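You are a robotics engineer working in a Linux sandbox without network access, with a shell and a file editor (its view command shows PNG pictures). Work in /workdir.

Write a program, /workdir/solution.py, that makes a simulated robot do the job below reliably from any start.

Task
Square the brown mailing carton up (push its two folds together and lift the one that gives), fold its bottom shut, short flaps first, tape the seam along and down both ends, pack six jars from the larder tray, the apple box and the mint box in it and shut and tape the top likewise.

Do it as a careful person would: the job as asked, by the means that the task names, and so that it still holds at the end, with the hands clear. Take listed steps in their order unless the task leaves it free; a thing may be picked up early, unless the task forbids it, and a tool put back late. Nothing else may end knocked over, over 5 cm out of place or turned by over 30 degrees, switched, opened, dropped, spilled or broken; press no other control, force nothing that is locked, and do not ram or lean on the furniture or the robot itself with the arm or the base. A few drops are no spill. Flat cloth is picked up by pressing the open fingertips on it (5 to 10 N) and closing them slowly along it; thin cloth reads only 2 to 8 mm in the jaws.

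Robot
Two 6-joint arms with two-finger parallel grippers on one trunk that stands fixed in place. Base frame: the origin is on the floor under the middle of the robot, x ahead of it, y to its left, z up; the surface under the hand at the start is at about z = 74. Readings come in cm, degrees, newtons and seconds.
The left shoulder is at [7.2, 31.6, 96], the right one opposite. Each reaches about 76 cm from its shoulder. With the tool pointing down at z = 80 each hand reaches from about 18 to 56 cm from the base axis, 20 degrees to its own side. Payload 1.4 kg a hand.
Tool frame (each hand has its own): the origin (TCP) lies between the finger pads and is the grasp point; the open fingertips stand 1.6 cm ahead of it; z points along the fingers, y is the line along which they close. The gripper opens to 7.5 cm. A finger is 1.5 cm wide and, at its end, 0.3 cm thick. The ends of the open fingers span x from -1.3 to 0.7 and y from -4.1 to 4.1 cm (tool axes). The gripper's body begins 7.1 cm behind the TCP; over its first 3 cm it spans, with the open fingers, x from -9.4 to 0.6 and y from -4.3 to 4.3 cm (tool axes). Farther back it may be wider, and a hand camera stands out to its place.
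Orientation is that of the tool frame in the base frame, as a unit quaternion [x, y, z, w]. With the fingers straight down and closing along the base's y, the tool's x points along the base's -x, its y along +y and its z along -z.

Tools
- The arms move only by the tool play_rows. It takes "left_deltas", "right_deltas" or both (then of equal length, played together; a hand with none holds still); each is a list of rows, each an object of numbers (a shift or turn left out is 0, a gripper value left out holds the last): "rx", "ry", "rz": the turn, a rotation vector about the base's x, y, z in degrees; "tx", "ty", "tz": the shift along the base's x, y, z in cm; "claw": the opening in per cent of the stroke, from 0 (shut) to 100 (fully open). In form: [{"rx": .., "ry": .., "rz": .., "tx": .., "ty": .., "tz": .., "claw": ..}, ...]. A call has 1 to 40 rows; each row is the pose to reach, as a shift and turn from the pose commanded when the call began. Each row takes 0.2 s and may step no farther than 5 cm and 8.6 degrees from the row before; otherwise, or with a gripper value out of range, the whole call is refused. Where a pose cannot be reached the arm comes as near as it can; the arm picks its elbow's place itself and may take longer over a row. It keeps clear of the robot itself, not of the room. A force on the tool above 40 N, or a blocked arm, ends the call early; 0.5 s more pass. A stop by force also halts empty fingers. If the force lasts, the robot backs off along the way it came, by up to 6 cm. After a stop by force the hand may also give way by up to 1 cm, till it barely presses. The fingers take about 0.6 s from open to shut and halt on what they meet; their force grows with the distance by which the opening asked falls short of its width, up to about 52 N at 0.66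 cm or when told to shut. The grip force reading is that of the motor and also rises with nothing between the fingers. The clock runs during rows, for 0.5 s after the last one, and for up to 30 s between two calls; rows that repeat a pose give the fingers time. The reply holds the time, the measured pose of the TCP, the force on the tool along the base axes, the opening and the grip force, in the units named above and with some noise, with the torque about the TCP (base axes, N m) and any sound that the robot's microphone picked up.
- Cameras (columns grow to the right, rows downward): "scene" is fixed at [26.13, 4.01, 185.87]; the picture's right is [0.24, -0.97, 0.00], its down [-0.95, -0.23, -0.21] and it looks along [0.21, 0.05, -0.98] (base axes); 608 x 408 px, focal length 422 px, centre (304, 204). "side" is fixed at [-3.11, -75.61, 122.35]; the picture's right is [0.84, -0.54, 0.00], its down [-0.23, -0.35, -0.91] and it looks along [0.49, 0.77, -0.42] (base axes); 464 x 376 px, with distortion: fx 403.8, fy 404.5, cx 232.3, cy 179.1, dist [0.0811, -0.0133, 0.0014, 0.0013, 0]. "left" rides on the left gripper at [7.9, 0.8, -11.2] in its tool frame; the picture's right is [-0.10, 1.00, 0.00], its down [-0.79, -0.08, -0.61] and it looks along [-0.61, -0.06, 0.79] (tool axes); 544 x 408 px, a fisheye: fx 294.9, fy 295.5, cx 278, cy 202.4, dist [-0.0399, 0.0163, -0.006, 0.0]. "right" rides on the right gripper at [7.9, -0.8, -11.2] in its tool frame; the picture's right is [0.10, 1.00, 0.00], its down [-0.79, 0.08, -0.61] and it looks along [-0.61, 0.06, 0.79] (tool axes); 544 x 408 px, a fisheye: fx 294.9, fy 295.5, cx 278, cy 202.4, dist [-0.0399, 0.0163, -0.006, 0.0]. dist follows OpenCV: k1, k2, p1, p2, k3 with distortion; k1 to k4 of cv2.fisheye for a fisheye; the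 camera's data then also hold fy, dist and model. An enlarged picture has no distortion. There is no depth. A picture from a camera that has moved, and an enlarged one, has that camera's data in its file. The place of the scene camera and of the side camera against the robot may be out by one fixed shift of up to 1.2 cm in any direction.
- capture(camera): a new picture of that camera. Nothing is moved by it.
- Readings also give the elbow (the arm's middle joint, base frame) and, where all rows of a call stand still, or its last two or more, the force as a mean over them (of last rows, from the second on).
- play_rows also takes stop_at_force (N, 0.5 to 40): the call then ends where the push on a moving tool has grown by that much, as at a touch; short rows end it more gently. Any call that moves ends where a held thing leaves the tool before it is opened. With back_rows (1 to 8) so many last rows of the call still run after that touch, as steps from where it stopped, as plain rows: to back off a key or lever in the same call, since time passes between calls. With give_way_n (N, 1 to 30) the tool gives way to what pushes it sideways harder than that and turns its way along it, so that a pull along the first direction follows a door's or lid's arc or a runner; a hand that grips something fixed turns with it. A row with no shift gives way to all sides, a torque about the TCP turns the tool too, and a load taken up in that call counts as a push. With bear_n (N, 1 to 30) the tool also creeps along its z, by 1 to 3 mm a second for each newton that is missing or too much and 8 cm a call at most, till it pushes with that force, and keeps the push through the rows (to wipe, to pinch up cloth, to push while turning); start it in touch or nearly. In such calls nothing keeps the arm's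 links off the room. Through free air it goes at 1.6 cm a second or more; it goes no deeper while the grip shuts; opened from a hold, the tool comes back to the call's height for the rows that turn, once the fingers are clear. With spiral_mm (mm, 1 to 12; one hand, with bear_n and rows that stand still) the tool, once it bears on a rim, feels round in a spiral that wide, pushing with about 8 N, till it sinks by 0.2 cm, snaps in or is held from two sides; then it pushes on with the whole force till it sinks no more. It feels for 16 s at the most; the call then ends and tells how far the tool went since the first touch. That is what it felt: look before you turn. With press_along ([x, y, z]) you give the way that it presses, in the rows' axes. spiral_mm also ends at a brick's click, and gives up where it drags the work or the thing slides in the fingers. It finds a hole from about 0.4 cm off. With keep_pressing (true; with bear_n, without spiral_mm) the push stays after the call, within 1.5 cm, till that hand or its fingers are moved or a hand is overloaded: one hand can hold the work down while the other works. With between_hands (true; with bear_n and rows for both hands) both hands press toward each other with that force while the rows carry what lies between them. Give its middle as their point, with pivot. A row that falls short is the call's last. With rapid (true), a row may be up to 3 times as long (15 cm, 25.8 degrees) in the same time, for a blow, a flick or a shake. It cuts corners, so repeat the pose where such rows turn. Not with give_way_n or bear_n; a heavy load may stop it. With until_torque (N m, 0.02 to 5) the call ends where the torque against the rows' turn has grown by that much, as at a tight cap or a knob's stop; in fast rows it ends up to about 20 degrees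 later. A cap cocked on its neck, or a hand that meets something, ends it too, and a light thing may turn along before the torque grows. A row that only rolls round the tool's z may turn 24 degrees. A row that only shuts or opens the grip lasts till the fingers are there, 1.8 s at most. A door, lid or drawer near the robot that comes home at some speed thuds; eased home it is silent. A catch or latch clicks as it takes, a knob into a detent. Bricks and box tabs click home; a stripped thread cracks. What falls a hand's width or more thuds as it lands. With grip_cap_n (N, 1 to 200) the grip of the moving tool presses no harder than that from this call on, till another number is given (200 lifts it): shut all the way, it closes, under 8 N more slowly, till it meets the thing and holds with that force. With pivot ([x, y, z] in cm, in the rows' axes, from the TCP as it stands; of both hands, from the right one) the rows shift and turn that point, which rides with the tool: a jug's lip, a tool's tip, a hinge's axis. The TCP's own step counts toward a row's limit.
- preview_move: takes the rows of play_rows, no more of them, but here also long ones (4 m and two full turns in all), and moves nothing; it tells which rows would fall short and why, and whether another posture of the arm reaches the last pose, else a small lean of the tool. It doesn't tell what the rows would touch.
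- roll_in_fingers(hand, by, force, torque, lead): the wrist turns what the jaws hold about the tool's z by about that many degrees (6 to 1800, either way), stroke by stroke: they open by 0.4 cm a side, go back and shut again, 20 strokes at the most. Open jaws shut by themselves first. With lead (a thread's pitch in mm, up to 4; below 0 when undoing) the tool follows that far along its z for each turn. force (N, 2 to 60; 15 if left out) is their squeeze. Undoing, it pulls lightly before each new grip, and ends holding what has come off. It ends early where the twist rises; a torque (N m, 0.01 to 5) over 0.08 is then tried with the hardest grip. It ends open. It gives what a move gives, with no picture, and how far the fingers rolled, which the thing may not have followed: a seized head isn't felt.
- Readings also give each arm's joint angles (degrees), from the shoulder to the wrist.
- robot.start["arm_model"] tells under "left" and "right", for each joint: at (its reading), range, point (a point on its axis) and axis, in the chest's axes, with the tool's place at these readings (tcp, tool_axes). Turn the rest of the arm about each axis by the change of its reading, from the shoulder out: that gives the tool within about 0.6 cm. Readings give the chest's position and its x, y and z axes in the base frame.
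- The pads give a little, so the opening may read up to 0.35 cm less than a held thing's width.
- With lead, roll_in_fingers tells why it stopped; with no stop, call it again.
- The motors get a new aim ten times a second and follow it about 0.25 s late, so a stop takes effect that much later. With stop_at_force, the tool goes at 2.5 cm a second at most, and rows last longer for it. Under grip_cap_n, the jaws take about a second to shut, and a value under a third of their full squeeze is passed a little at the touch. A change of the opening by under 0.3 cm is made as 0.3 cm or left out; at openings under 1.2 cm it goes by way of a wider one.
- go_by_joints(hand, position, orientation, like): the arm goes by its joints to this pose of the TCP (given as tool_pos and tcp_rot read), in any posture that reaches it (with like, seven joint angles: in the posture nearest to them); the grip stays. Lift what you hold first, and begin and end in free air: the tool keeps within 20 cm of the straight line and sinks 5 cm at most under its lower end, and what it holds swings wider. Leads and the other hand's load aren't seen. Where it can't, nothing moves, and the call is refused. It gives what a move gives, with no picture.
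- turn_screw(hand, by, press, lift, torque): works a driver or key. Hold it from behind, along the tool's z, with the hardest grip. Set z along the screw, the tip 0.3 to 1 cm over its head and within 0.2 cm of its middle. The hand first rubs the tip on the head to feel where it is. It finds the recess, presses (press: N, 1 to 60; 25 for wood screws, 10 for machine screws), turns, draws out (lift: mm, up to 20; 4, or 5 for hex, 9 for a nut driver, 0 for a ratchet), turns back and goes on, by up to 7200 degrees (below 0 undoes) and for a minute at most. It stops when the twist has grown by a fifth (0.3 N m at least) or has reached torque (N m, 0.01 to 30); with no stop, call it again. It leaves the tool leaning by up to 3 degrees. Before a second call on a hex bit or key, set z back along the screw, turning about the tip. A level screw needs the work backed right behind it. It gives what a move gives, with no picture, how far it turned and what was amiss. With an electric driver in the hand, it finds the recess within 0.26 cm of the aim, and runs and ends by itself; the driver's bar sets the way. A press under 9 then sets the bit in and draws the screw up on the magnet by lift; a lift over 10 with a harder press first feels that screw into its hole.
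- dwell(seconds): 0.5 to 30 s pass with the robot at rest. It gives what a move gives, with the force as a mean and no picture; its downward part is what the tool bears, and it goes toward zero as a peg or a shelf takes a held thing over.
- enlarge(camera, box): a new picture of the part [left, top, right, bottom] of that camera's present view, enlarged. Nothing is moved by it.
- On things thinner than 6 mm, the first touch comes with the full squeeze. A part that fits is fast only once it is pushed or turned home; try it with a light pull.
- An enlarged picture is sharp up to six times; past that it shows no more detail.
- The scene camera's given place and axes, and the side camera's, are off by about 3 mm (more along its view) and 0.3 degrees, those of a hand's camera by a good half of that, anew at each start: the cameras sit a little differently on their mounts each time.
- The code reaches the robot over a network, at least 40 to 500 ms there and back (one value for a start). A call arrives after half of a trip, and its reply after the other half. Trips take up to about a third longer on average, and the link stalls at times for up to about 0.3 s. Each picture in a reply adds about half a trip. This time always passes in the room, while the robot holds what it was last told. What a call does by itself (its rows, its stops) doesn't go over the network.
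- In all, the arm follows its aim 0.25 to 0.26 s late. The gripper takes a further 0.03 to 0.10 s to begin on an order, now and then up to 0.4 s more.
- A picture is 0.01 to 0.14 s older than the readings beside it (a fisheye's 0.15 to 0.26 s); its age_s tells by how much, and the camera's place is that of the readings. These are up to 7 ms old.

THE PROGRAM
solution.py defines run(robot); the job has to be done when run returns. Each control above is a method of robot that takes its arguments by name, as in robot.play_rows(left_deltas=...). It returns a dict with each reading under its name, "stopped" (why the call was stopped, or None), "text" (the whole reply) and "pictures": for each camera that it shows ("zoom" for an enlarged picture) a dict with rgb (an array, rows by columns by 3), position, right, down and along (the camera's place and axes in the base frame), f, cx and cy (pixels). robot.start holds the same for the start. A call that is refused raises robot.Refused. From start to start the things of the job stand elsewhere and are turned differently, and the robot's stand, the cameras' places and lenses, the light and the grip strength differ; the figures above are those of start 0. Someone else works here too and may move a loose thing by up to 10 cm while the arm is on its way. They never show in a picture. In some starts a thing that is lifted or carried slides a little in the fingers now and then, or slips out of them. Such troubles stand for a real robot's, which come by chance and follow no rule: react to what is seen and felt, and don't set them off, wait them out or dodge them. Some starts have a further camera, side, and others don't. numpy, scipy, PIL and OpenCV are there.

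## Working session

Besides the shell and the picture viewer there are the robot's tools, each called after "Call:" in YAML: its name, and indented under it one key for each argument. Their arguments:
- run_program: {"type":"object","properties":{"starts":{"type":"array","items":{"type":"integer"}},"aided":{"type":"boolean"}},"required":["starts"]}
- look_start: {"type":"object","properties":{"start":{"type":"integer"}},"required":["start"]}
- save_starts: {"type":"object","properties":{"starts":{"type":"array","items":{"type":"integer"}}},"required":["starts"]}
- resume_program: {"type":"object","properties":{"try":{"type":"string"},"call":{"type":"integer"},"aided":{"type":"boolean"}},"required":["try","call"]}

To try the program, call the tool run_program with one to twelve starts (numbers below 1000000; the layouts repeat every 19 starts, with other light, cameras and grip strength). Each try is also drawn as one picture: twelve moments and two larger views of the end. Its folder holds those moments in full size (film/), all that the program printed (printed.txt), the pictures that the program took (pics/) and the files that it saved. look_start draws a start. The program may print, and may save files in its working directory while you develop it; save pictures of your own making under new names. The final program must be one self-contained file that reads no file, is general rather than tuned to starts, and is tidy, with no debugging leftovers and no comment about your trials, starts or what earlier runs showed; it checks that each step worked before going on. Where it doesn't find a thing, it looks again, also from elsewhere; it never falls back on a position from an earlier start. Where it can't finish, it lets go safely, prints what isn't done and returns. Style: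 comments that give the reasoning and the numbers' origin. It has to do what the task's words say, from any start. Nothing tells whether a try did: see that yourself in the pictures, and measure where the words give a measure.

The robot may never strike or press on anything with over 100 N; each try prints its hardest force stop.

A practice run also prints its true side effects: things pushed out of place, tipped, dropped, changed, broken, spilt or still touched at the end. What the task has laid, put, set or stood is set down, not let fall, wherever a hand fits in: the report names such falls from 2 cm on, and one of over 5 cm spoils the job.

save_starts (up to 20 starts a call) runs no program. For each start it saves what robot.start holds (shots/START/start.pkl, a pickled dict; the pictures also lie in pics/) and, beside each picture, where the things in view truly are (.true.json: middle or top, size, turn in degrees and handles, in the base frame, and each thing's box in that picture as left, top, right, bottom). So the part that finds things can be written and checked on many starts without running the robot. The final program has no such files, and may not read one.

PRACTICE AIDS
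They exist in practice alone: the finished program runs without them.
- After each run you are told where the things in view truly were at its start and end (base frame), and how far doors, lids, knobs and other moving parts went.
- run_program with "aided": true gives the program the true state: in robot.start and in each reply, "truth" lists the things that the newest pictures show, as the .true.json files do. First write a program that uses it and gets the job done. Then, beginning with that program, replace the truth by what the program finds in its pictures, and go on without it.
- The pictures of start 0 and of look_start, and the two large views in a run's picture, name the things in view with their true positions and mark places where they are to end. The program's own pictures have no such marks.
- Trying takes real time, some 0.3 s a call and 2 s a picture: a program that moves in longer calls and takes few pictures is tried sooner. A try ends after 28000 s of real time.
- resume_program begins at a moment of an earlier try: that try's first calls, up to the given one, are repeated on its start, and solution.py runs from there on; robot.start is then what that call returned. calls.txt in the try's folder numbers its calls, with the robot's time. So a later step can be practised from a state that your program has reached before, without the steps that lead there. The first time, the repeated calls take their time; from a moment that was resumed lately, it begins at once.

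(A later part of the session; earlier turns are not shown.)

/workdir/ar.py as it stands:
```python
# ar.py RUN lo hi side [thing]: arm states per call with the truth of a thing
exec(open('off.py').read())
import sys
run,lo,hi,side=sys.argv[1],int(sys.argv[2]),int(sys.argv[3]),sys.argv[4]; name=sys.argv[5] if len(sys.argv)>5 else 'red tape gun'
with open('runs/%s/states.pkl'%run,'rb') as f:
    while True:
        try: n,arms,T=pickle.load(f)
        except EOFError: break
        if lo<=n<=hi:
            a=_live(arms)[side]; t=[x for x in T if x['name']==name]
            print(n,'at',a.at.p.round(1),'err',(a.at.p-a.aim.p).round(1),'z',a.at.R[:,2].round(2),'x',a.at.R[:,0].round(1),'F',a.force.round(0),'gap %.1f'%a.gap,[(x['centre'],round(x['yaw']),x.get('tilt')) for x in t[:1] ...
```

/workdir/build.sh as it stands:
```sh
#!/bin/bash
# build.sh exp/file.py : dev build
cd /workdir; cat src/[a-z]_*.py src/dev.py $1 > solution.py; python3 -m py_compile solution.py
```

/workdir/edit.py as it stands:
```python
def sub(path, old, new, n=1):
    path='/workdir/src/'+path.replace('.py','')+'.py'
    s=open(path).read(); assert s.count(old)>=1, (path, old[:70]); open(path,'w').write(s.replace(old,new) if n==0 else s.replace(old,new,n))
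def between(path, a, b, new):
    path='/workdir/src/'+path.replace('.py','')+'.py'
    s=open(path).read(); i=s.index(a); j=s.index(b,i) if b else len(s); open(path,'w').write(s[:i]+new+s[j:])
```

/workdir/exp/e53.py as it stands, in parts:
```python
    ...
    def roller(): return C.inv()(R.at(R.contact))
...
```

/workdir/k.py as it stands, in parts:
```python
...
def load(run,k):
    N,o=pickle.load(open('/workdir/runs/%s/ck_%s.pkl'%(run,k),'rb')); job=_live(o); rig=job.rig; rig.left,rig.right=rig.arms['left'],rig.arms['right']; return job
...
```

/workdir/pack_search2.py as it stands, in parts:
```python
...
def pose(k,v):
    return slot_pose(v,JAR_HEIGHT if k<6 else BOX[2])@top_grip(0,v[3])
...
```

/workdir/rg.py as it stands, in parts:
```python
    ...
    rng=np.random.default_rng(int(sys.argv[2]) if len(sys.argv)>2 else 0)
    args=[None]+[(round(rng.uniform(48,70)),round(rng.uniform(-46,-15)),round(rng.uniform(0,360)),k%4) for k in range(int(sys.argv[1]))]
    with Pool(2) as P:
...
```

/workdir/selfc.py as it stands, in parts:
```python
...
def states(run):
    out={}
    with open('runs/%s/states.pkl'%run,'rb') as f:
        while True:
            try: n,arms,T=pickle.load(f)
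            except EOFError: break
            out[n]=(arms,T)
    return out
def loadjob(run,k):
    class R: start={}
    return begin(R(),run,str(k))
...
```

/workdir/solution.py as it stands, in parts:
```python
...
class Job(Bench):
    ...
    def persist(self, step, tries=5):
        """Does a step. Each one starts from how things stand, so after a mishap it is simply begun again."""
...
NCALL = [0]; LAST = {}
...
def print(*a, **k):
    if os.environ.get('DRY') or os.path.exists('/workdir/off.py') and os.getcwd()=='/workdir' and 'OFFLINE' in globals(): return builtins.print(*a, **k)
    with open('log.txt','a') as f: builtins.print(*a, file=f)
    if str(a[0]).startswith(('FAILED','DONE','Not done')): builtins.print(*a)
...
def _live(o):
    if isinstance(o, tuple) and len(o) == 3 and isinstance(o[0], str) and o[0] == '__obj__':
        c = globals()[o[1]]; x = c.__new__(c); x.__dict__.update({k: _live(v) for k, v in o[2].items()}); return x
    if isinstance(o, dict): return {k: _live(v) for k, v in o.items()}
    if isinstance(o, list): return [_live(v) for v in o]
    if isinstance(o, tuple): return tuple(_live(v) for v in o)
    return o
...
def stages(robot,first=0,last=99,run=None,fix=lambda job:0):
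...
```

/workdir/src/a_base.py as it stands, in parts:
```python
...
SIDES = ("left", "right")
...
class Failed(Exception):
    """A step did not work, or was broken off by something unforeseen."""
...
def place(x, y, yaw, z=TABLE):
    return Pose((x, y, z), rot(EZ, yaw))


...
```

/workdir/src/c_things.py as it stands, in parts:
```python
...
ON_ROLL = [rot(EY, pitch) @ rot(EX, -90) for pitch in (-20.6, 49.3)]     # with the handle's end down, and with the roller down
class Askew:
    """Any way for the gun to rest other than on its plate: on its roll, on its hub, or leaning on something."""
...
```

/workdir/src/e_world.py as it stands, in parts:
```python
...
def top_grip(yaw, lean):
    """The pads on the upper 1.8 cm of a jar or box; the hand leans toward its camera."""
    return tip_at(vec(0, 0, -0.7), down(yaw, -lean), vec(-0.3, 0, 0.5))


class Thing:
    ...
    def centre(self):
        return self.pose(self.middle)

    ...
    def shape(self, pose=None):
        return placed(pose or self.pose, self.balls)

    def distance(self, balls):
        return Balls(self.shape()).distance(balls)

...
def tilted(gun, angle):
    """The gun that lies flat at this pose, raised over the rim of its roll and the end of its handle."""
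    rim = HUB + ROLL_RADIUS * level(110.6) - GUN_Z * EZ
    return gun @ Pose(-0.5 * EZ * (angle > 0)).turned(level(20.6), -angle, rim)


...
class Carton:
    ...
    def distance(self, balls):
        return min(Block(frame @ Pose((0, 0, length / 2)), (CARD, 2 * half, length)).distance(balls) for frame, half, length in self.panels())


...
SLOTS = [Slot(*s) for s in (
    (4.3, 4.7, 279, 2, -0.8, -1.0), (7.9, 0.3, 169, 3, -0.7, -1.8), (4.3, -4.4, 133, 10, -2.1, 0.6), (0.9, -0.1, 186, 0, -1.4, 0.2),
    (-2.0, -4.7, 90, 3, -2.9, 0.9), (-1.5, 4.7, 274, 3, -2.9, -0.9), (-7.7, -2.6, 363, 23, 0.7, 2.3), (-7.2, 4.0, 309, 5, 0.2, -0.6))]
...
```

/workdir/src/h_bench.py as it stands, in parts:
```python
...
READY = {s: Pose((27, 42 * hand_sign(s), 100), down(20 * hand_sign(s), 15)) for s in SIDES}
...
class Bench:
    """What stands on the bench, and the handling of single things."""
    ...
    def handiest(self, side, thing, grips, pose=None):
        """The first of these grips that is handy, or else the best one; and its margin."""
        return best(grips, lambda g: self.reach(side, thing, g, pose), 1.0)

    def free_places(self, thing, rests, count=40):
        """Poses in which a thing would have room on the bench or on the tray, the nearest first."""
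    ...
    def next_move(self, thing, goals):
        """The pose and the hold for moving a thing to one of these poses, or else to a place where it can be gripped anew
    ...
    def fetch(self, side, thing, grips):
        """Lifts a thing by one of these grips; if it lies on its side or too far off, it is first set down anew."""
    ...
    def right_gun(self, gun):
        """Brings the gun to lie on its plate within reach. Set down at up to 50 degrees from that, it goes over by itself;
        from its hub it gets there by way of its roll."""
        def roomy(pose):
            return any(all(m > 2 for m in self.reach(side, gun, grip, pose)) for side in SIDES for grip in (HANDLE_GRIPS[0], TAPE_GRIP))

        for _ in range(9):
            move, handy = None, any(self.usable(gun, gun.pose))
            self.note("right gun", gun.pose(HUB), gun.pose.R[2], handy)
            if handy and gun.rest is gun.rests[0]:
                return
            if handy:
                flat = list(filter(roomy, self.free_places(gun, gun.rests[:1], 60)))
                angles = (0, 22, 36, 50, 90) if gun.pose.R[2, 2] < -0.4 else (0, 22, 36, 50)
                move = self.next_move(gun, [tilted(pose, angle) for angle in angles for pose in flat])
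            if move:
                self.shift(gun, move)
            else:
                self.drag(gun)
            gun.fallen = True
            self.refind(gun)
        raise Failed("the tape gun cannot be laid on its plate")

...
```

```bash
cd /workdir && cat > e1.py <<'EOF'
exec(open('/workdir/edit.py').read())
sub('h_bench','''                angles = (0, 22, 36, 50, 90) if gun.pose.R[2, 2] < -0.4 else (0, 22, 36, 50)
                move = self.next_move(gun, [tilted(pose, angle) for angle in angles for pose in flat])
''','''                goals = [tilted(pose, angle) for angle in (0, 22, 36, 50) for pose in flat]
                if gun.pose.R[2, 2] < -0.4:
                    goals += self.free_places(gun, [Askew(ON_ROLL[1])], 60)
                move = self.next_move(gun, goals)
''')
sub('h_bench','''from its hub it gets there by way of its roll."""''','''from its hub it gets there by way of standing on its roll and roller."""''')
EOF
python3 e1.py; sed -i 's/k%4) for k/[0,0,0,1,2,0][k%6]) for k/' rg.py; OMP_NUM_THREADS=1 timeout 560 python3 rg.py 54 1; head -3 runs/086_start229/calls.txt; sed -n '150,156p;308,314p' runs/086_start229/calls.txt | cut -c1-150
```

```text
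None ok ['drag[-16.   9.]', 'r->[ 55. -34.] 90', 'r->[ 47. -36.] 90', 'r->[ 42. -34.] 22'] 20
(59, -17, 52, 0) ok ['drag[ -5. -17.]', 'r->[ 43. -36.] 90', 'r->[ 43. -35.] 0'] 8
(52, -38, 270, 0) ok ['r->[ 58. -34.] 90', 'r->[ 47. -36.] 90', 'r->[ 42. -34.] 22'] 13
(54, -31, 353, 0) ok ['r->[ 43. -30.] 90', 'r->[ 40. -31.] 22'] 10
(54, -41, 349, 1) ok ['r->[ 42. -37.] 22'] 3
(59, -42, 224, 2) ok ['r->[ 41. -45.] 22'] 3
(49, -30, 165, 0) ok ['drag[-10.   0.]', 'r->[ 58. -31.] 90', 'r->[ 47. -30.] 90', 'r->[ 42. -28.] 22'] 21
(61, -38, 302, 0) ok ['r->[ 58. -34.] 90', 'r->[ 47. -36.] 90', 'r->[ 42. -34.] 22'] 13
(59, -30, 271, 1) ok ['drag[-3. -5.]', 'r->[ 44. -33.] 22'] 4
(65, -40, 289, 0) ok ['drag[-6.  0.]', 'r->[ 39. -40.] 90', 'r->[ 38. -42.] 22'] 8
(52, -43, 308, 0) ok ['r->[ 43. -43.] 90', 'r->[ 43. -41.] 0'] 7
(54, -46, 232, 0) ok ['drag[-5. 17.]', 'drag[-13. -13.]', 'r->[ 36. -40.] 90', 'r->[ 38. -42.] 22'] 15
(64, -20, 101, 1) ok ['r->[ 36. -28.] 22'] 3
(66, -19, 238, 0) ok ['drag[-16.  -9.]', 'drag[-7. -7.]', 'r->[ 58. -34.] 90', 'r->[ 47. -36.] 90', 'r->[ 42. -34.] 22'] 20
(52, -34, 114, 0) ok ['r->[ 58. -34.] 90', 'r->[ 47. -36.] 90', 'r->[ 42. -34.] 22'] 12
(63, -40, 143, 0) ok ['drag[-17.   5.]', 'r->[ 58. -34.] 90', 'r->[ 47. -36.] 90', 'r->[ 42. -34.] 22'] 13
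(48, -38, 152, 0) ok ['drag[-10.   3.]', 'r->[ 58. -34.] 90', 'r->[ 47. -36.] 90', 'r->[ 42. -34.] 22'] 20
(50, -26, 137, 0) ok ['r->[ 58. -28.] 90', 'r->[ 47. -30.] 90', 'r->[ 42. -28.] 22'] 12
(67, -26, 292, 2) ok ['drag[-13. -13.]', 'r->[ 47. -42.] 90', 'r->[ 46. -41.] 22'] 24
(56, -29, 71, 0) ok ['r->[ 43. -30.] 90', 'r->[ 40. -31.] 22'] 8
(50, -38, 275, 0) ok ['drag[ 4. -4.]', 'r->[ 39. -40.] 90', 'r->[ 38. -42.] 22'] 14
(57, -25, 164, 1) ok ['r->[ 36. -28.] 22'] 3
(61, -20, 262, 2) ok ['r->[ 42. -28.] 22'] 3
(56, -32, 132, 0) ok ['drag[-17.   5.]', 'r->[ 38. -32.] 90', 'r->[ 41. -33.] 22'] 15
(50, -40, 102, 0) ok ['drag[0. 6.]', 'r->[ 58. -34.] 90', 'r->[ 47. -36.] 90', 'r->[ 42. -34.] 22'] 14
(55, -36, 208, 0) ok ['drag[-17.   5.]', 'r->[ 58. -31.] 90', 'r->[ 47. -30.] 90', 'r->[ 42. -28.] 22'] 14
(69, -22, 285, 0) ok ['drag[-13. -13.]', 'drag[ -3. -10.]', 'r->[ 39. -43.] 90', 'r->[ 41. -45.] 22'] 16
(63, -30, 28, 2) ok ['r->[ 42. -31.] 0'] 3
(65, -30, 54, 0) ok ['r->[ 43. -30.] 90', 'r->[ 40. -31.] 22'] 8
(69, -34, 106, 0) ok ['drag[-14.   4.]', 'r->[ 58. -34.] 90', 'r->[ 47. -36.] 90', 'r->[ 42. -34.] 22'] 14
(67, -42, 264, 1) ok ['drag[-10.   3.]', 'r->[ 39. -37.] 22'] 5
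(52, -34, 83, 2) ok ['r->[ 42. -31.] 0'] 3
(67, -34, 351, 0) ok ['r->[ 43. -33.] 90', 'r->[ 42. -31.] 0'] 7
1 2.8 s play_rows
2 2.9 s capture
3 3.1 s enlarge
150 290.0 s play_rows
151 291.1 s dwell
152 297.7 s play_rows
153 297.8 s capture
154 299.2 s play_rows
155 301.4 s play_rows
156 302.8 s play_rows
308 506.1 s enlarge
309 506.2 s enlarge
310 506.4 s enlarge
311 506.5 s enlarge
312 514.9 s play_rows
313 516.9 s play_rows
314 517.0 s enlarge
```

```bash
cd /workdir && cat > exp/x.py <<'EOF'
def run(robot):
    def fix(job):
        rig=job.rig
        with open('/workdir/runs/086_start229/states.pkl','rb') as f:
            n=0
            while n!=311: n,arms,T=pickle.load(f)
        NCALL[0]=311; rig.arms=_live(arms); rig.left,rig.right=rig.arms['left'],rig.arms['right']
        D=pickle.load(open('/workdir/runs/086_start229/find311.pkl','rb'))
        for n,t in _live(D['things']).items(): job.things[n]=t
        try: job.persist(job.recover,2)
        except Failed as e: print('FAILED recover',e)
    try: stages(robot,6,99,'084_start229',fix)
    except Exception as e:
        import traceback; print(traceback.format_exc()); print('FAILED crash',repr(e))
EOF
./build.sh exp/x.py; python3 -m pyflakes solution.py 2>/dev/null | head
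```

```text
(no output)
```

Call:
resume_program:
  try: "086_start229"
  call: 311

```text
start 229: the program ran to its end; ended at 876 s after 257 calls; force stops 0; side effects: pc gun on the floor; picture: runs/087_start229/film.png
truly, at the start (base frame, cm): brown mailing carton middle [49.0, -10.9, 74.2], turned -113.0 degrees; jar middle [46.6, 17.3, 77.7], turned -90.0 degrees; brown mailing carton inside top [45.1, -9.3, 81.9], turned -113.0 degrees; jar middle [62.4, 17.3, 77.7], turned -81.0 degrees; jar middle [62.4, 25.7, 77.7], turned -90.0 degrees; jar middle [46.6, 25.7, 77.7], turned -99.0 degrees; jar middle [54.5, 25.7, 77.7], turned -81.0 degrees; jar middle [54.5, 17.3, 77.7], turned -99.0 degrees; apple box middle [48.6, -54.3, 77.6], turned -89.0 degrees; mint box middle [64.2, -55.4, 77.6], turned -102.0 degrees; brown mailing carton back bottom flap middle [35.2, -21.4, 75.1], turned to 0.0 degrees (shut 90.0, open 0.0); brown mailing carton front bottom flap middle [41.0, -7.6, 74.2], turned to 0.0 degrees (shut 90.0, open 0.0); brown mailing carton left bottom flap middle [42.7, -4.5, 74.9], turned to 0.0 degrees (shut 90.0, open 0.0); brown mailing carton right bottom flap middle [34.2, -24.8, 74.4], turned to -0.0 degrees (shut 90.0, open 0.0); brown mailing carton back wall middle [43.2, -24.8, 75.1], turned to 178.0 degrees (shut 90.0, open 0.0); brown mailing carton left wall middle [50.3, -7.7, 74.9], turned to 2.0 degrees (shut 90.0, open 0.0)
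truly, at the end (base frame, cm): brown mailing carton middle [24.9, 0.5, 85.9], turned -82.0 degrees; jar middle [46.6, 17.3, 77.7], turned -90.0 degrees; brown mailing carton inside top [32.3, 1.6, 90.4], turned -82.0 degrees; jar middle [62.4, 17.3, 77.7], turned -81.0 degrees; jar middle [62.4, 25.7, 77.7], turned -90.0 degrees; jar middle [46.6, 25.7, 77.7], turned -99.0 degrees; jar middle [54.5, 25.7, 77.7], turned -81.0 degrees; jar middle [54.5, 17.3, 77.7], turned -99.0 degrees; apple box middle [48.6, -54.3, 77.6], turned -89.0 degrees; mint box middle [64.2, -55.4, 77.6], turned -102.0 degrees; brown mailing carton left bottom flap middle [31.3, 8.9, 90.7], turned to 87.3 degrees (shut 90.0, open 0.0); brown mailing carton right wall middle [34.0, -9.5, 86.2], turned to 89.6 degrees (shut 90.0, open 0.0); brown mailing carton right bottom flap middle [33.3, -5.7, 90.8], turned to 87.3 degrees (shut 90.0, open 0.0); brown mailing carton right top flap middle [34.3, -9.5, 78.0], turned to -0.2 degrees (shut 90.0, open 0.0); brown mailing carton front bottom flap middle [27.6, 1.0, 93.2], turned to 51.9 degrees (shut 90.0, open 0.0); brown mailing carton back bottom flap middle [36.8, 2.2, 93.5], turned to 52.1 degrees (shut 90.0, open 0.0)
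truly, parts that move: brown mailing carton back bottom flap turns from 90 (shut) to 0 (open) degrees: 0 at the start, 0 to 90.3 on the way, 52.1 at the end; brown mailing carton front bottom flap turns from 90 (shut) to 0 (open) degrees: 0 at the start, 0 to 90.3 on the way, 51.9 at the end; brown mailing carton left bottom flap turns from 90 (shut) to 0 (open) degrees: 0 at the start, 0 to 90 on the way, 87.3 at the end; brown mailing carton right bottom flap turns from 90 (shut) to 0 (open) degrees: -0 at the start, -0 to 90 on the way, 87.3 at the end; brown mailing carton back wall turns from 90 (shut) to 0 (open) degrees: 178 at the start, 90.4 to 178 on the way, 90.4 at the end; brown mailing carton left wall turns from 90 (shut) to 0 (open) degrees: 2 at the start, 2 to 89.6 on the way, 89.6 at the end; brown mailing carton left top flap turns from 90 (shut) to 0 (open) degrees: 1.2 at the start, 1.2 to 1.2 on the way, 1.2 at the end; brown mailing carton right wall turns from 90 (shut) to 0 (open) degrees: 89.5 at the start, 89.5 to 89.6 on the way, 89.6 at the end
FAILED recover cannot find the tape gun
FAILED 6 tape the bottom cannot find the tape gun
```

```bash
cd /workdir && cut -c1-200 runs/087_start229/log.txt | head -60
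```

```text
[314] 510s C S at (42.4 -7.8 134) moved [-0.1  0.1  0. ] 0 s 36/0.19 A [90, 90, 55, 55] sk 0 
[323] 516s fits mint box [(0.74, [64.6, -55.7, 77.6]), (0.32, [66.4, -56.5, 75.7]), (0.45, [65.0, -55.2, 76.8])]
[323] 516s search mint box F scene moved [-4.1  0.9] up [0. 0. 1.] 
[323] 516s right gun [ 55.05 -36.5   76.7 ] [ 0.01  0.05 -1.  ] True
[323] 516s shift tape gun 1 -inf None
[323] 516s drag right [ 55.05 -36.5   79.89] [-15.59   9.     0.  ] [ 0.  0. -1.] 2.36
[345] 550s askew 0 [ 70.6 -97.5  79.3] [ 0.35 -0.94  0.  ]
[345] 550s fits tape gun []
[345] 550s search tape gun F scene NONE 
[348] 558s fits tape gun []
[348] 558s search tape gun F fisheye NONE 
[350] 560s fits tape gun []
[350] 560s search tape gun F fisheye NONE 
[352] 563s fits tape gun []
[352] 563s search tape gun F fisheye NONE 
  [354] play_rows STOPPED: out of reach, approached as far as the arm can: row 6 (row 6: joint 4 at its end (1 is at 
  [354] | left hand out of reach, approached as far as the arm can: row 6 (row 6: joint 4 at its end (1 is at the shoulder); short by 3.1 cm and 3.0 degrees)
[356] 570s fits tape gun []
[356] 570s search tape gun F fisheye NONE 
[359] 574s fits tape gun []
[359] 574s search tape gun F fisheye NONE 
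[359] 574s MISHAP cannot find the tape gun
[361] 577s C S at (35.2 -13.3 100) moved [1.1 9.  0. ] -34 s -8/-0.05 A [90, 90, 55, 55] sk 0 
[362] 577s C S at (33.0 1.5 98) moved [13.2  0.4  0. ] -36 s 45/0.29 A [90, 90, 55, 55] sk 0 
[363] 577s C S at (33.0 1.3 98) moved [13.1  0.5  0. ] -36 s 36/0.23 A [90, 90, 55, 55] sk 0 
[372] 593s askew 1 [ 49.9 -75.3  79.3] [ 0.35 -0.94  0.  ]
[372] 593s fits tape gun []
[372] 593s search tape gun F scene NONE 
[375] 601s askew -15 [ 50.  -55.7  79.4] [-0.42 -0.91  0.04]
[375] 601s fits tape gun []
[375] 601s search tape gun F fisheye NONE 
[377] 606s askew 2 [ 41.1 -14.6  79.3] [ 0.35 -0.94  0.  ]
[377] 606s fits tape gun []
[377] 606s search tape gun F fisheye NONE 
[379] 610s fits tape gun []
[379] 610s search tape gun F fisheye NONE 
[382] 616s fits tape gun []
[382] 616s search tape gun F fisheye NONE 
[384] 618s fits tape gun []
[384] 618s search tape gun F fisheye NONE 
[384] 618s MISHAP cannot find the tape gun
FAILED recover cannot find the tape gun
===== 6 tape the bottom call 384 t 618
[384] 618s shift tape gun 3 -inf None
[384] 618s MISHAP the tape gun is out of reach
[386] 622s C S at (33.0 1.3 98) moved [ 0. -0.  0.] 0 s 36/0.23 A [90, 90, 55, 55] sk 0 
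[395] 628s askew 0 [ 50.7 -79.9  79.3] [ 0.35 -0.94  0.  ]
[395] 628s fits tape gun []
[395] 628s search tape gun F scene NONE 
[398] 636s askew -12 [ 49.1 -55.1  79.6] [-0.46 -0.88  0.14]
[398] 636s fits tape gun []
[398] 636s search tape gun F fisheye NONE 
[400] 641s askew 9 [ 38.1 -45.8  79.3] [ 0.35 -0.94  0.  ]
[400] 641s fits tape gun []
[400] 641s search tape gun F fisheye NONE 
[402] 645s fits tape gun []
[402] 645s search tape gun F fisheye NONE 
[405] 651s fits tape gun []
[405] 651s search tape gun F fisheye NONE 
[407] 653s fits tape gun []
```

View /workdir/runs/087_start229/film.png

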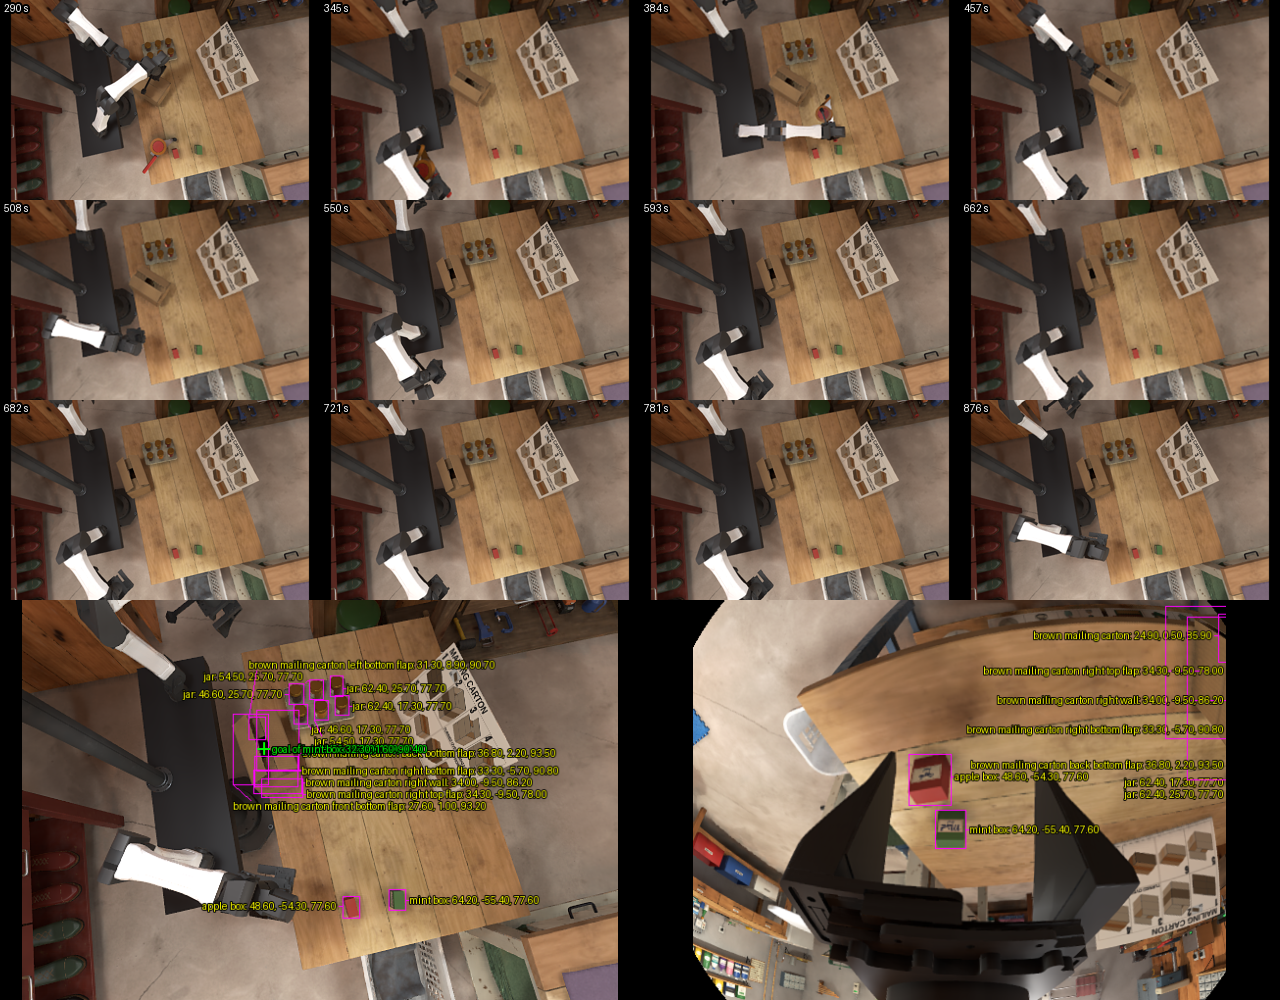

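```bash
cd /workdir && python3 ar.py 087_start229 312 346 right 2>&1 | cut -c1-140; ls runs/087_start229/film
```

```text
312 at [ 28.6 -33.8  95.3] err [ 1.6  8.2 -4.7] z [ 0.53  0.28 -0.8 ] x [-0.8  0.2 -0.5] F [ 0. -1.  0.] gap 0.0 []
313 at [ 28.5 -33.8  95.3] err [ 1.5  8.2 -4.7] z [ 0.54  0.27 -0.8 ] x [-0.8  0.2 -0.5] F [ 1. -0.  0.] gap 0.0 []
314 at [ 28.5 -33.8  95.3] err [ 1.5  8.2 -4.7] z [ 0.54  0.27 -0.8 ] x [-0.8  0.2 -0.5] F [ 1. -0.  0.] gap 0.0 []
315 at [ 28.5 -33.8  95.3] err [ 1.5  8.2 -4.7] z [ 0.53  0.27 -0.8 ] x [-0.8  0.2 -0.5] F [ 1. -1. -0.] gap 0.0 []
316 at [ 16.9 -46.1  93.3] err [ 2.9  9.9 -4.7] z [ 0.49  0.07 -0.87] x [-0.5  0.8 -0.2] F [ 0.  0. -0.] gap 0.0 []
317 at [ 16.9 -46.1  93.3] err [ 2.9  9.9 -4.7] z [ 0.49  0.07 -0.87] x [-0.5  0.8 -0.2] F [ 0.  0. -0.] gap 0.0 []
318 at [ 16.9 -46.1  93.3] err [ 2.9  9.9 -4.7] z [ 0.49  0.07 -0.87] x [-0.5  0.8 -0.2] F [ 0.  0. -0.] gap 0.0 []
319 at [ 16.9 -46.1  93.3] err [ 2.9  9.9 -4.7] z [ 0.49  0.07 -0.87] x [-0.5  0.8 -0.2] F [ 0.  0. -0.] gap 0.0 []
320 at [ 16.9 -46.1  93.3] err [ 2.9  9.9 -4.7] z [ 0.49  0.07 -0.87] x [-0.5  0.8 -0.2] F [ 0.  0. -0.] gap 0.0 []
321 at [ 16.9 -46.1  93.3] err [ 2.9  9.9 -4.7] z [ 0.49  0.07 -0.87] x [-0.5  0.8 -0.2] F [ 0.  0. -0.] gap 0.0 []
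322 at [ 16.9 -46.1  93.3] err [ 2.9  9.9 -4.7] z [ 0.49  0.07 -0.87] x [-0.5  0.8 -0.2] F [ 0.  0. -0.] gap 0.0 []
323 at [ 16.9 -46.1  93.3] err [ 2.9  9.9 -4.7] z [ 0.49  0.07 -0.87] x [-0.5  0.8 -0.2] F [ 0.  0. -0.] gap 0.0 []
324 at [ 16.8 -46.1  93.3] err [ 2.8  9.9 -4.7] z [ 0.49  0.07 -0.87] x [-0.5  0.8 -0.2] F [-0. -0. -0.] gap 0.0 []
325 at [ 51.1 -28.1  78.1] err [-3.9  8.2 -7.4] z [ 0.31 -0.12 -0.94] x [-0.4  0.9 -0.3] F [-2. -0.  0.] gap 0.0 []
326 at [ 51.1 -28.   76.4] err [-3.9  8.2 -7.1] z [ 0.32 -0.12 -0.94] x [-0.4  0.9 -0.3] F [-1. -0.  1.] gap 0.0 []
327 at [ 51.1 -28.1  75.1] err [-3.9  8.1 -7. ] z [ 0.32 -0.12 -0.94] x [-0.4  0.9 -0.3] F [ 1. -0.  0.] gap 0.0 []
328 at [ 51.1 -28.1  74.8] err [-3.8  8.1 -7. ] z [ 0.32 -0.12 -0.94] x [-0.4  0.9 -0.3] F [-2. -0.  0.] gap 0.0 []
329 at [ 51.1 -28.1  74.6] err [-3.9  8.1 -6.9] z [ 0.32 -0.12 -0.94] x [-0.4  0.9 -0.3] F [-0.  0.  0.] gap 0.0 []
330 at [ 51.2 -28.2  74.3] err [-3.7  8.1 -6.9] z [ 0.33 -0.12 -0.94] x [-0.4  0.9 -0.3] F [-0.  0.  0.] gap 0.0 []
331 at [ 51.2 -28.2  74.1] err [-3.8  8.  -6.8] z [ 0.33 -0.12 -0.94] x [-0.4  0.9 -0.3] F [-3.  0.  0.] gap 0.0 []
332 at [ 51.3 -28.2  73.9] err [-3.7  8.  -6.7] z [ 0.33 -0.12 -0.94] x [-0.4  0.9 -0.3] F [-1.  0.  1.] gap 0.0 []
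333 at [ 51.3 -28.2  73.6] err [-3.7  8.  -6.7] z [ 0.33 -0.12 -0.94] x [-0.4  0.9 -0.3] F [-2.  0.  0.] gap 0.0 []
334 at [ 51.1 -28.6  72.8] err [-3.9  7.6 -7.5] z [ 0.32 -0.14 -0.94] x [-0.4  0.9 -0.3] F [-1.  0.  0.] gap 0.0 []
335 at [ 34.9 -19.9  75.9] err [-4.4  7.3 -4.3] z [ 0.28 -0.11 -0.95] x [-0.4  0.9 -0.2] F [ 0. -2. -0.] gap 0.0 []
336 at [ 38.9 -20.1  80.3] err [-0.5  7.1 -5. ] z [ 0.41 -0.14 -0.9 ] x [-0.4  0.9 -0.3] F [ 2.  2. -1.] gap 0.0 []
337 at [ 38.8 -20.2  80.2] err [-0.6  7.  -5.1] z [ 0.41 -0.15 -0.9 ] x [-0.4  0.9 -0.3] F [-0.  0. -0.] gap 0.0 []
338 at [ 16.8 -46.1  93.3] err [ 2.8  9.9 -4.7] z [ 0.48  0.07 -0.87] x [-0.5  0.8 -0.2] F [-0.  1. -0.] gap 0.0 []
339 at [ 16.8 -46.1  93.3] err [ 2.8  9.9 -4.7] z [ 0.48  0.07 -0.87] x [-0.5  0.8 -0.2] F [-0.  1. -0.] gap 0.0 []
340 at [ 16.8 -46.1  93.3] err [ 2.8  9.9 -4.7] z [ 0.48  0.07 -0.87] x [-0.5  0.8 -0.2] F [-0.  1. -0.] gap 0.0 []
341 at [ 16.8 -46.1  93.3] err [ 2.8  9.9 -4.7] z [ 0.48  0.07 -0.87] x [-0.5  0.8 -0.2] F [-0.  1. -0.] gap 0.0 []
342 at [ 16.8 -46.1  93.3] err [ 2.8  9.9 -4.7] z [ 0.48  0.07 -0.87] x [-0.5  0.8 -0.2] F [-0.  1. -0.] gap 0.0 []
343 at [ 16.8 -46.1  93.3] err [ 2.8  9.9 -4.7] z [ 0.48  0.07 -0.87] x [-0.5  0.8 -0.2] F [-0.  1. -0.] gap 0.0 []
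344 at [ 16.8 -46.1  93.3] err [ 2.8  9.9 -4.7] z [ 0.48  0.07 -0.87] x [-0.5  0.8 -0.2] F [-0.  1. -0.] gap 0.0 []
345 at [ 16.8 -46.1  93.3] err [ 2.8  9.9 -4.7] z [ 0.48  0.07 -0.87] x [-0.5  0.8 -0.2] F [-0.  1. -0.] gap 0.0 []
346 at [ 16.7 -46.1  93.3] err [ 2.7  9.9 -4.7] z [ 0.48  0.07 -0.88] x [-0.5  0.8 -0.2] F [ 0.  1. -0.] gap 0.0 []
00_290s.png
01_345s.png
02_384s.png
03_457s.png
04_508s.png
05_550s.png
06_593s.png
07_662s.png
08_682s.png
09_721s.png
10_781s.png
11_876s.png
```

```bash
cd /workdir && cat > lb.py <<'EOF'
# lb.py: lying boxes offline with ideal moves
exec(open('/workdir/selfc.py').read().split("if __name__")[0])
import time
from multiprocessing import Pool
def trial(arg):
    job=loadjob('084_start223',13); box=job.things['mint box']; log=[]; x,y,yaw,kind=arg
    box.pose=place(x,y,yaw)@box.rests[kind].pose
    if min(t.distance(box.shape()) for n,t in job.things.items() if n not in('bench','mint box'))<0.3: return arg,None
    for s in SIDES: job.rig.arms[s].aim=job.rig.arms[s].at=READY[s]; job.rig.arms[s].push=np.zeros(3)
    Bench.note=lambda *a:0
    def take(side,t,grips):
        g,m=job.handiest(side,t,grips); return g if m>=.4 else None
    def shift(t,m):
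        if m is None: raise Failed('no move')
        p=m[0]; log.append('%s->%s %s'%(m[1][0][0],p(t.middle)[:2].round(0),p.R[2].round(0))); t.pose=p
    job.shift=shift; job.take=take; t0=time.process_time()
    try: job.fetch('right',box,[top_grip(yaw,SLOTS[7].lean) for yaw in (0,180)]); r='ok'
    except Failed as e: r='FAIL '+str(e)
    return arg,r,log,round(time.process_time()-t0)
if __name__=='__main__':
    rng=np.random.default_rng(0); job=loadjob('084_start223',13); print({n:t.centre.round(0) for n,t in job.things.items() if isinstance(t,Thing) and 'jar' not in n},job.corner)
    args=[(round(rng.uniform(40,72)),round(rng.uniform(-60,-25)),round(rng.uniform(0,360)),1+k%2) for k in range(int(sys.argv[1]))]
    with Pool(2) as P:
        for r in P.imap(trial,args):
            if r[1]: print('r=%.0f'%math.hypot(r[0][0]-6,r[0][1]+30),*r,flush=True)
EOF
OMP_NUM_THREADS=1 timeout 560 python3 lb.py 44
```

```text
{'apple box': array([ 46., -34.,  78.]), 'mint box': array([ 57., -34.,  78.]), 'tape gun': array([ 34., -38.,  77.])} [ 23.8  -52.15]
r=58 (60, -51, 15, 1) FAIL no move [] 14
r=53 (59, -34, 196, 1) ok ['r->[ 41. -45.] [0. 0. 1.]'] 4
r=64 (70, -31, 1, 2) FAIL no move [] 16
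r=68 (67, -59, 263, 1) ok ['r->[ 44. -45.] [0. 0. 1.]'] 4
r=46 (50, -45, 10, 1) ok ['r->[ 44. -45.] [0. 1. 0.]', 'r->[ 41. -45.] [0. 0. 1.]'] 9
r=57 (60, -47, 359, 1) FAIL no move [] 4
r=65 (71, -36, 234, 2) FAIL no move [] 3
r=58 (62, -46, 49, 1) ok ['r->[ 44. -45.] [0. 1. 0.]', 'r->[ 41. -45.] [0. 0. 1.]'] 16
r=58 (63, -42, 112, 2) ok ['r->[ 44. -45.] [0. 0. 1.]'] 4
r=50 (56, -29, 336, 1) ok ['r->[ 32. -24.] [0. 0. 1.]'] 4
r=46 (51, -40, 116, 2) FAIL no move [] 13
r=56 (59, -48, 141, 1) FAIL no move [] 14
r=66 (68, -52, 224, 2) FAIL no move [] 4
r=51 (51, -55, 162, 1) ok ['r->[ 41. -45.] [0. 0. 1.]'] 4
r=63 (65, -52, 19, 2) FAIL no move [] 13
r=52 (53, -53, 33, 1) ok ['r->[ 44. -45.] [0. 1. 0.]', 'r->[ 41. -45.] [0. 0. 1.]'] 8
r=57 (59, -50, 242, 2) FAIL no move [] 4
r=48 (54, -27, 180, 1) ok ['r->[ 35. -21.] [0. 1. 0.]', 'l->[ 35. -21.] [0. 0. 1.]'] 11
r=49 (54, -38, 358, 2) FAIL no move [] 14
r=66 (70, -44, 273, 1) ok ['r->[ 44. -45.] [0. 0. 1.]'] 4
r=51 (56, -41, 283, 2) FAIL no move [] 14
r=47 (53, -34, 256, 1) ok ['r->[ 44. -45.] [0. 1. 0.]', 'r->[ 41. -45.] [0. 0. 1.]'] 9
r=69 (70, -56, 262, 2) FAIL no move [] 3
r=64 (70, -26, 5, 1) FAIL no move [] 4
r=62 (68, -26, 345, 2) FAIL no move [] 20
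r=61 (66, -43, 84, 2) FAIL no move [] 3
r=60 (66, -28, 96, 1) ok ['r->[ 32. -18.] [0. 1. 0.]', 'l->[ 35. -18.] [0. 0. 1.]'] 15
r=53 (57, -45, 335, 2) FAIL no move [] 13
r=59 (64, -42, 334, 1) FAIL no move [] 3
r=47 (51, -45, 348, 1) ok ['r->[ 44. -45.] [0. 1. 0.]', 'r->[ 41. -45.] [0. 0. 1.]'] 8
r=56 (58, -51, 87, 2) FAIL no move [] 3
r=66 (68, -52, 45, 1) FAIL no move [] 14
r=44 (49, -39, 199, 2) FAIL no move [] 4
```

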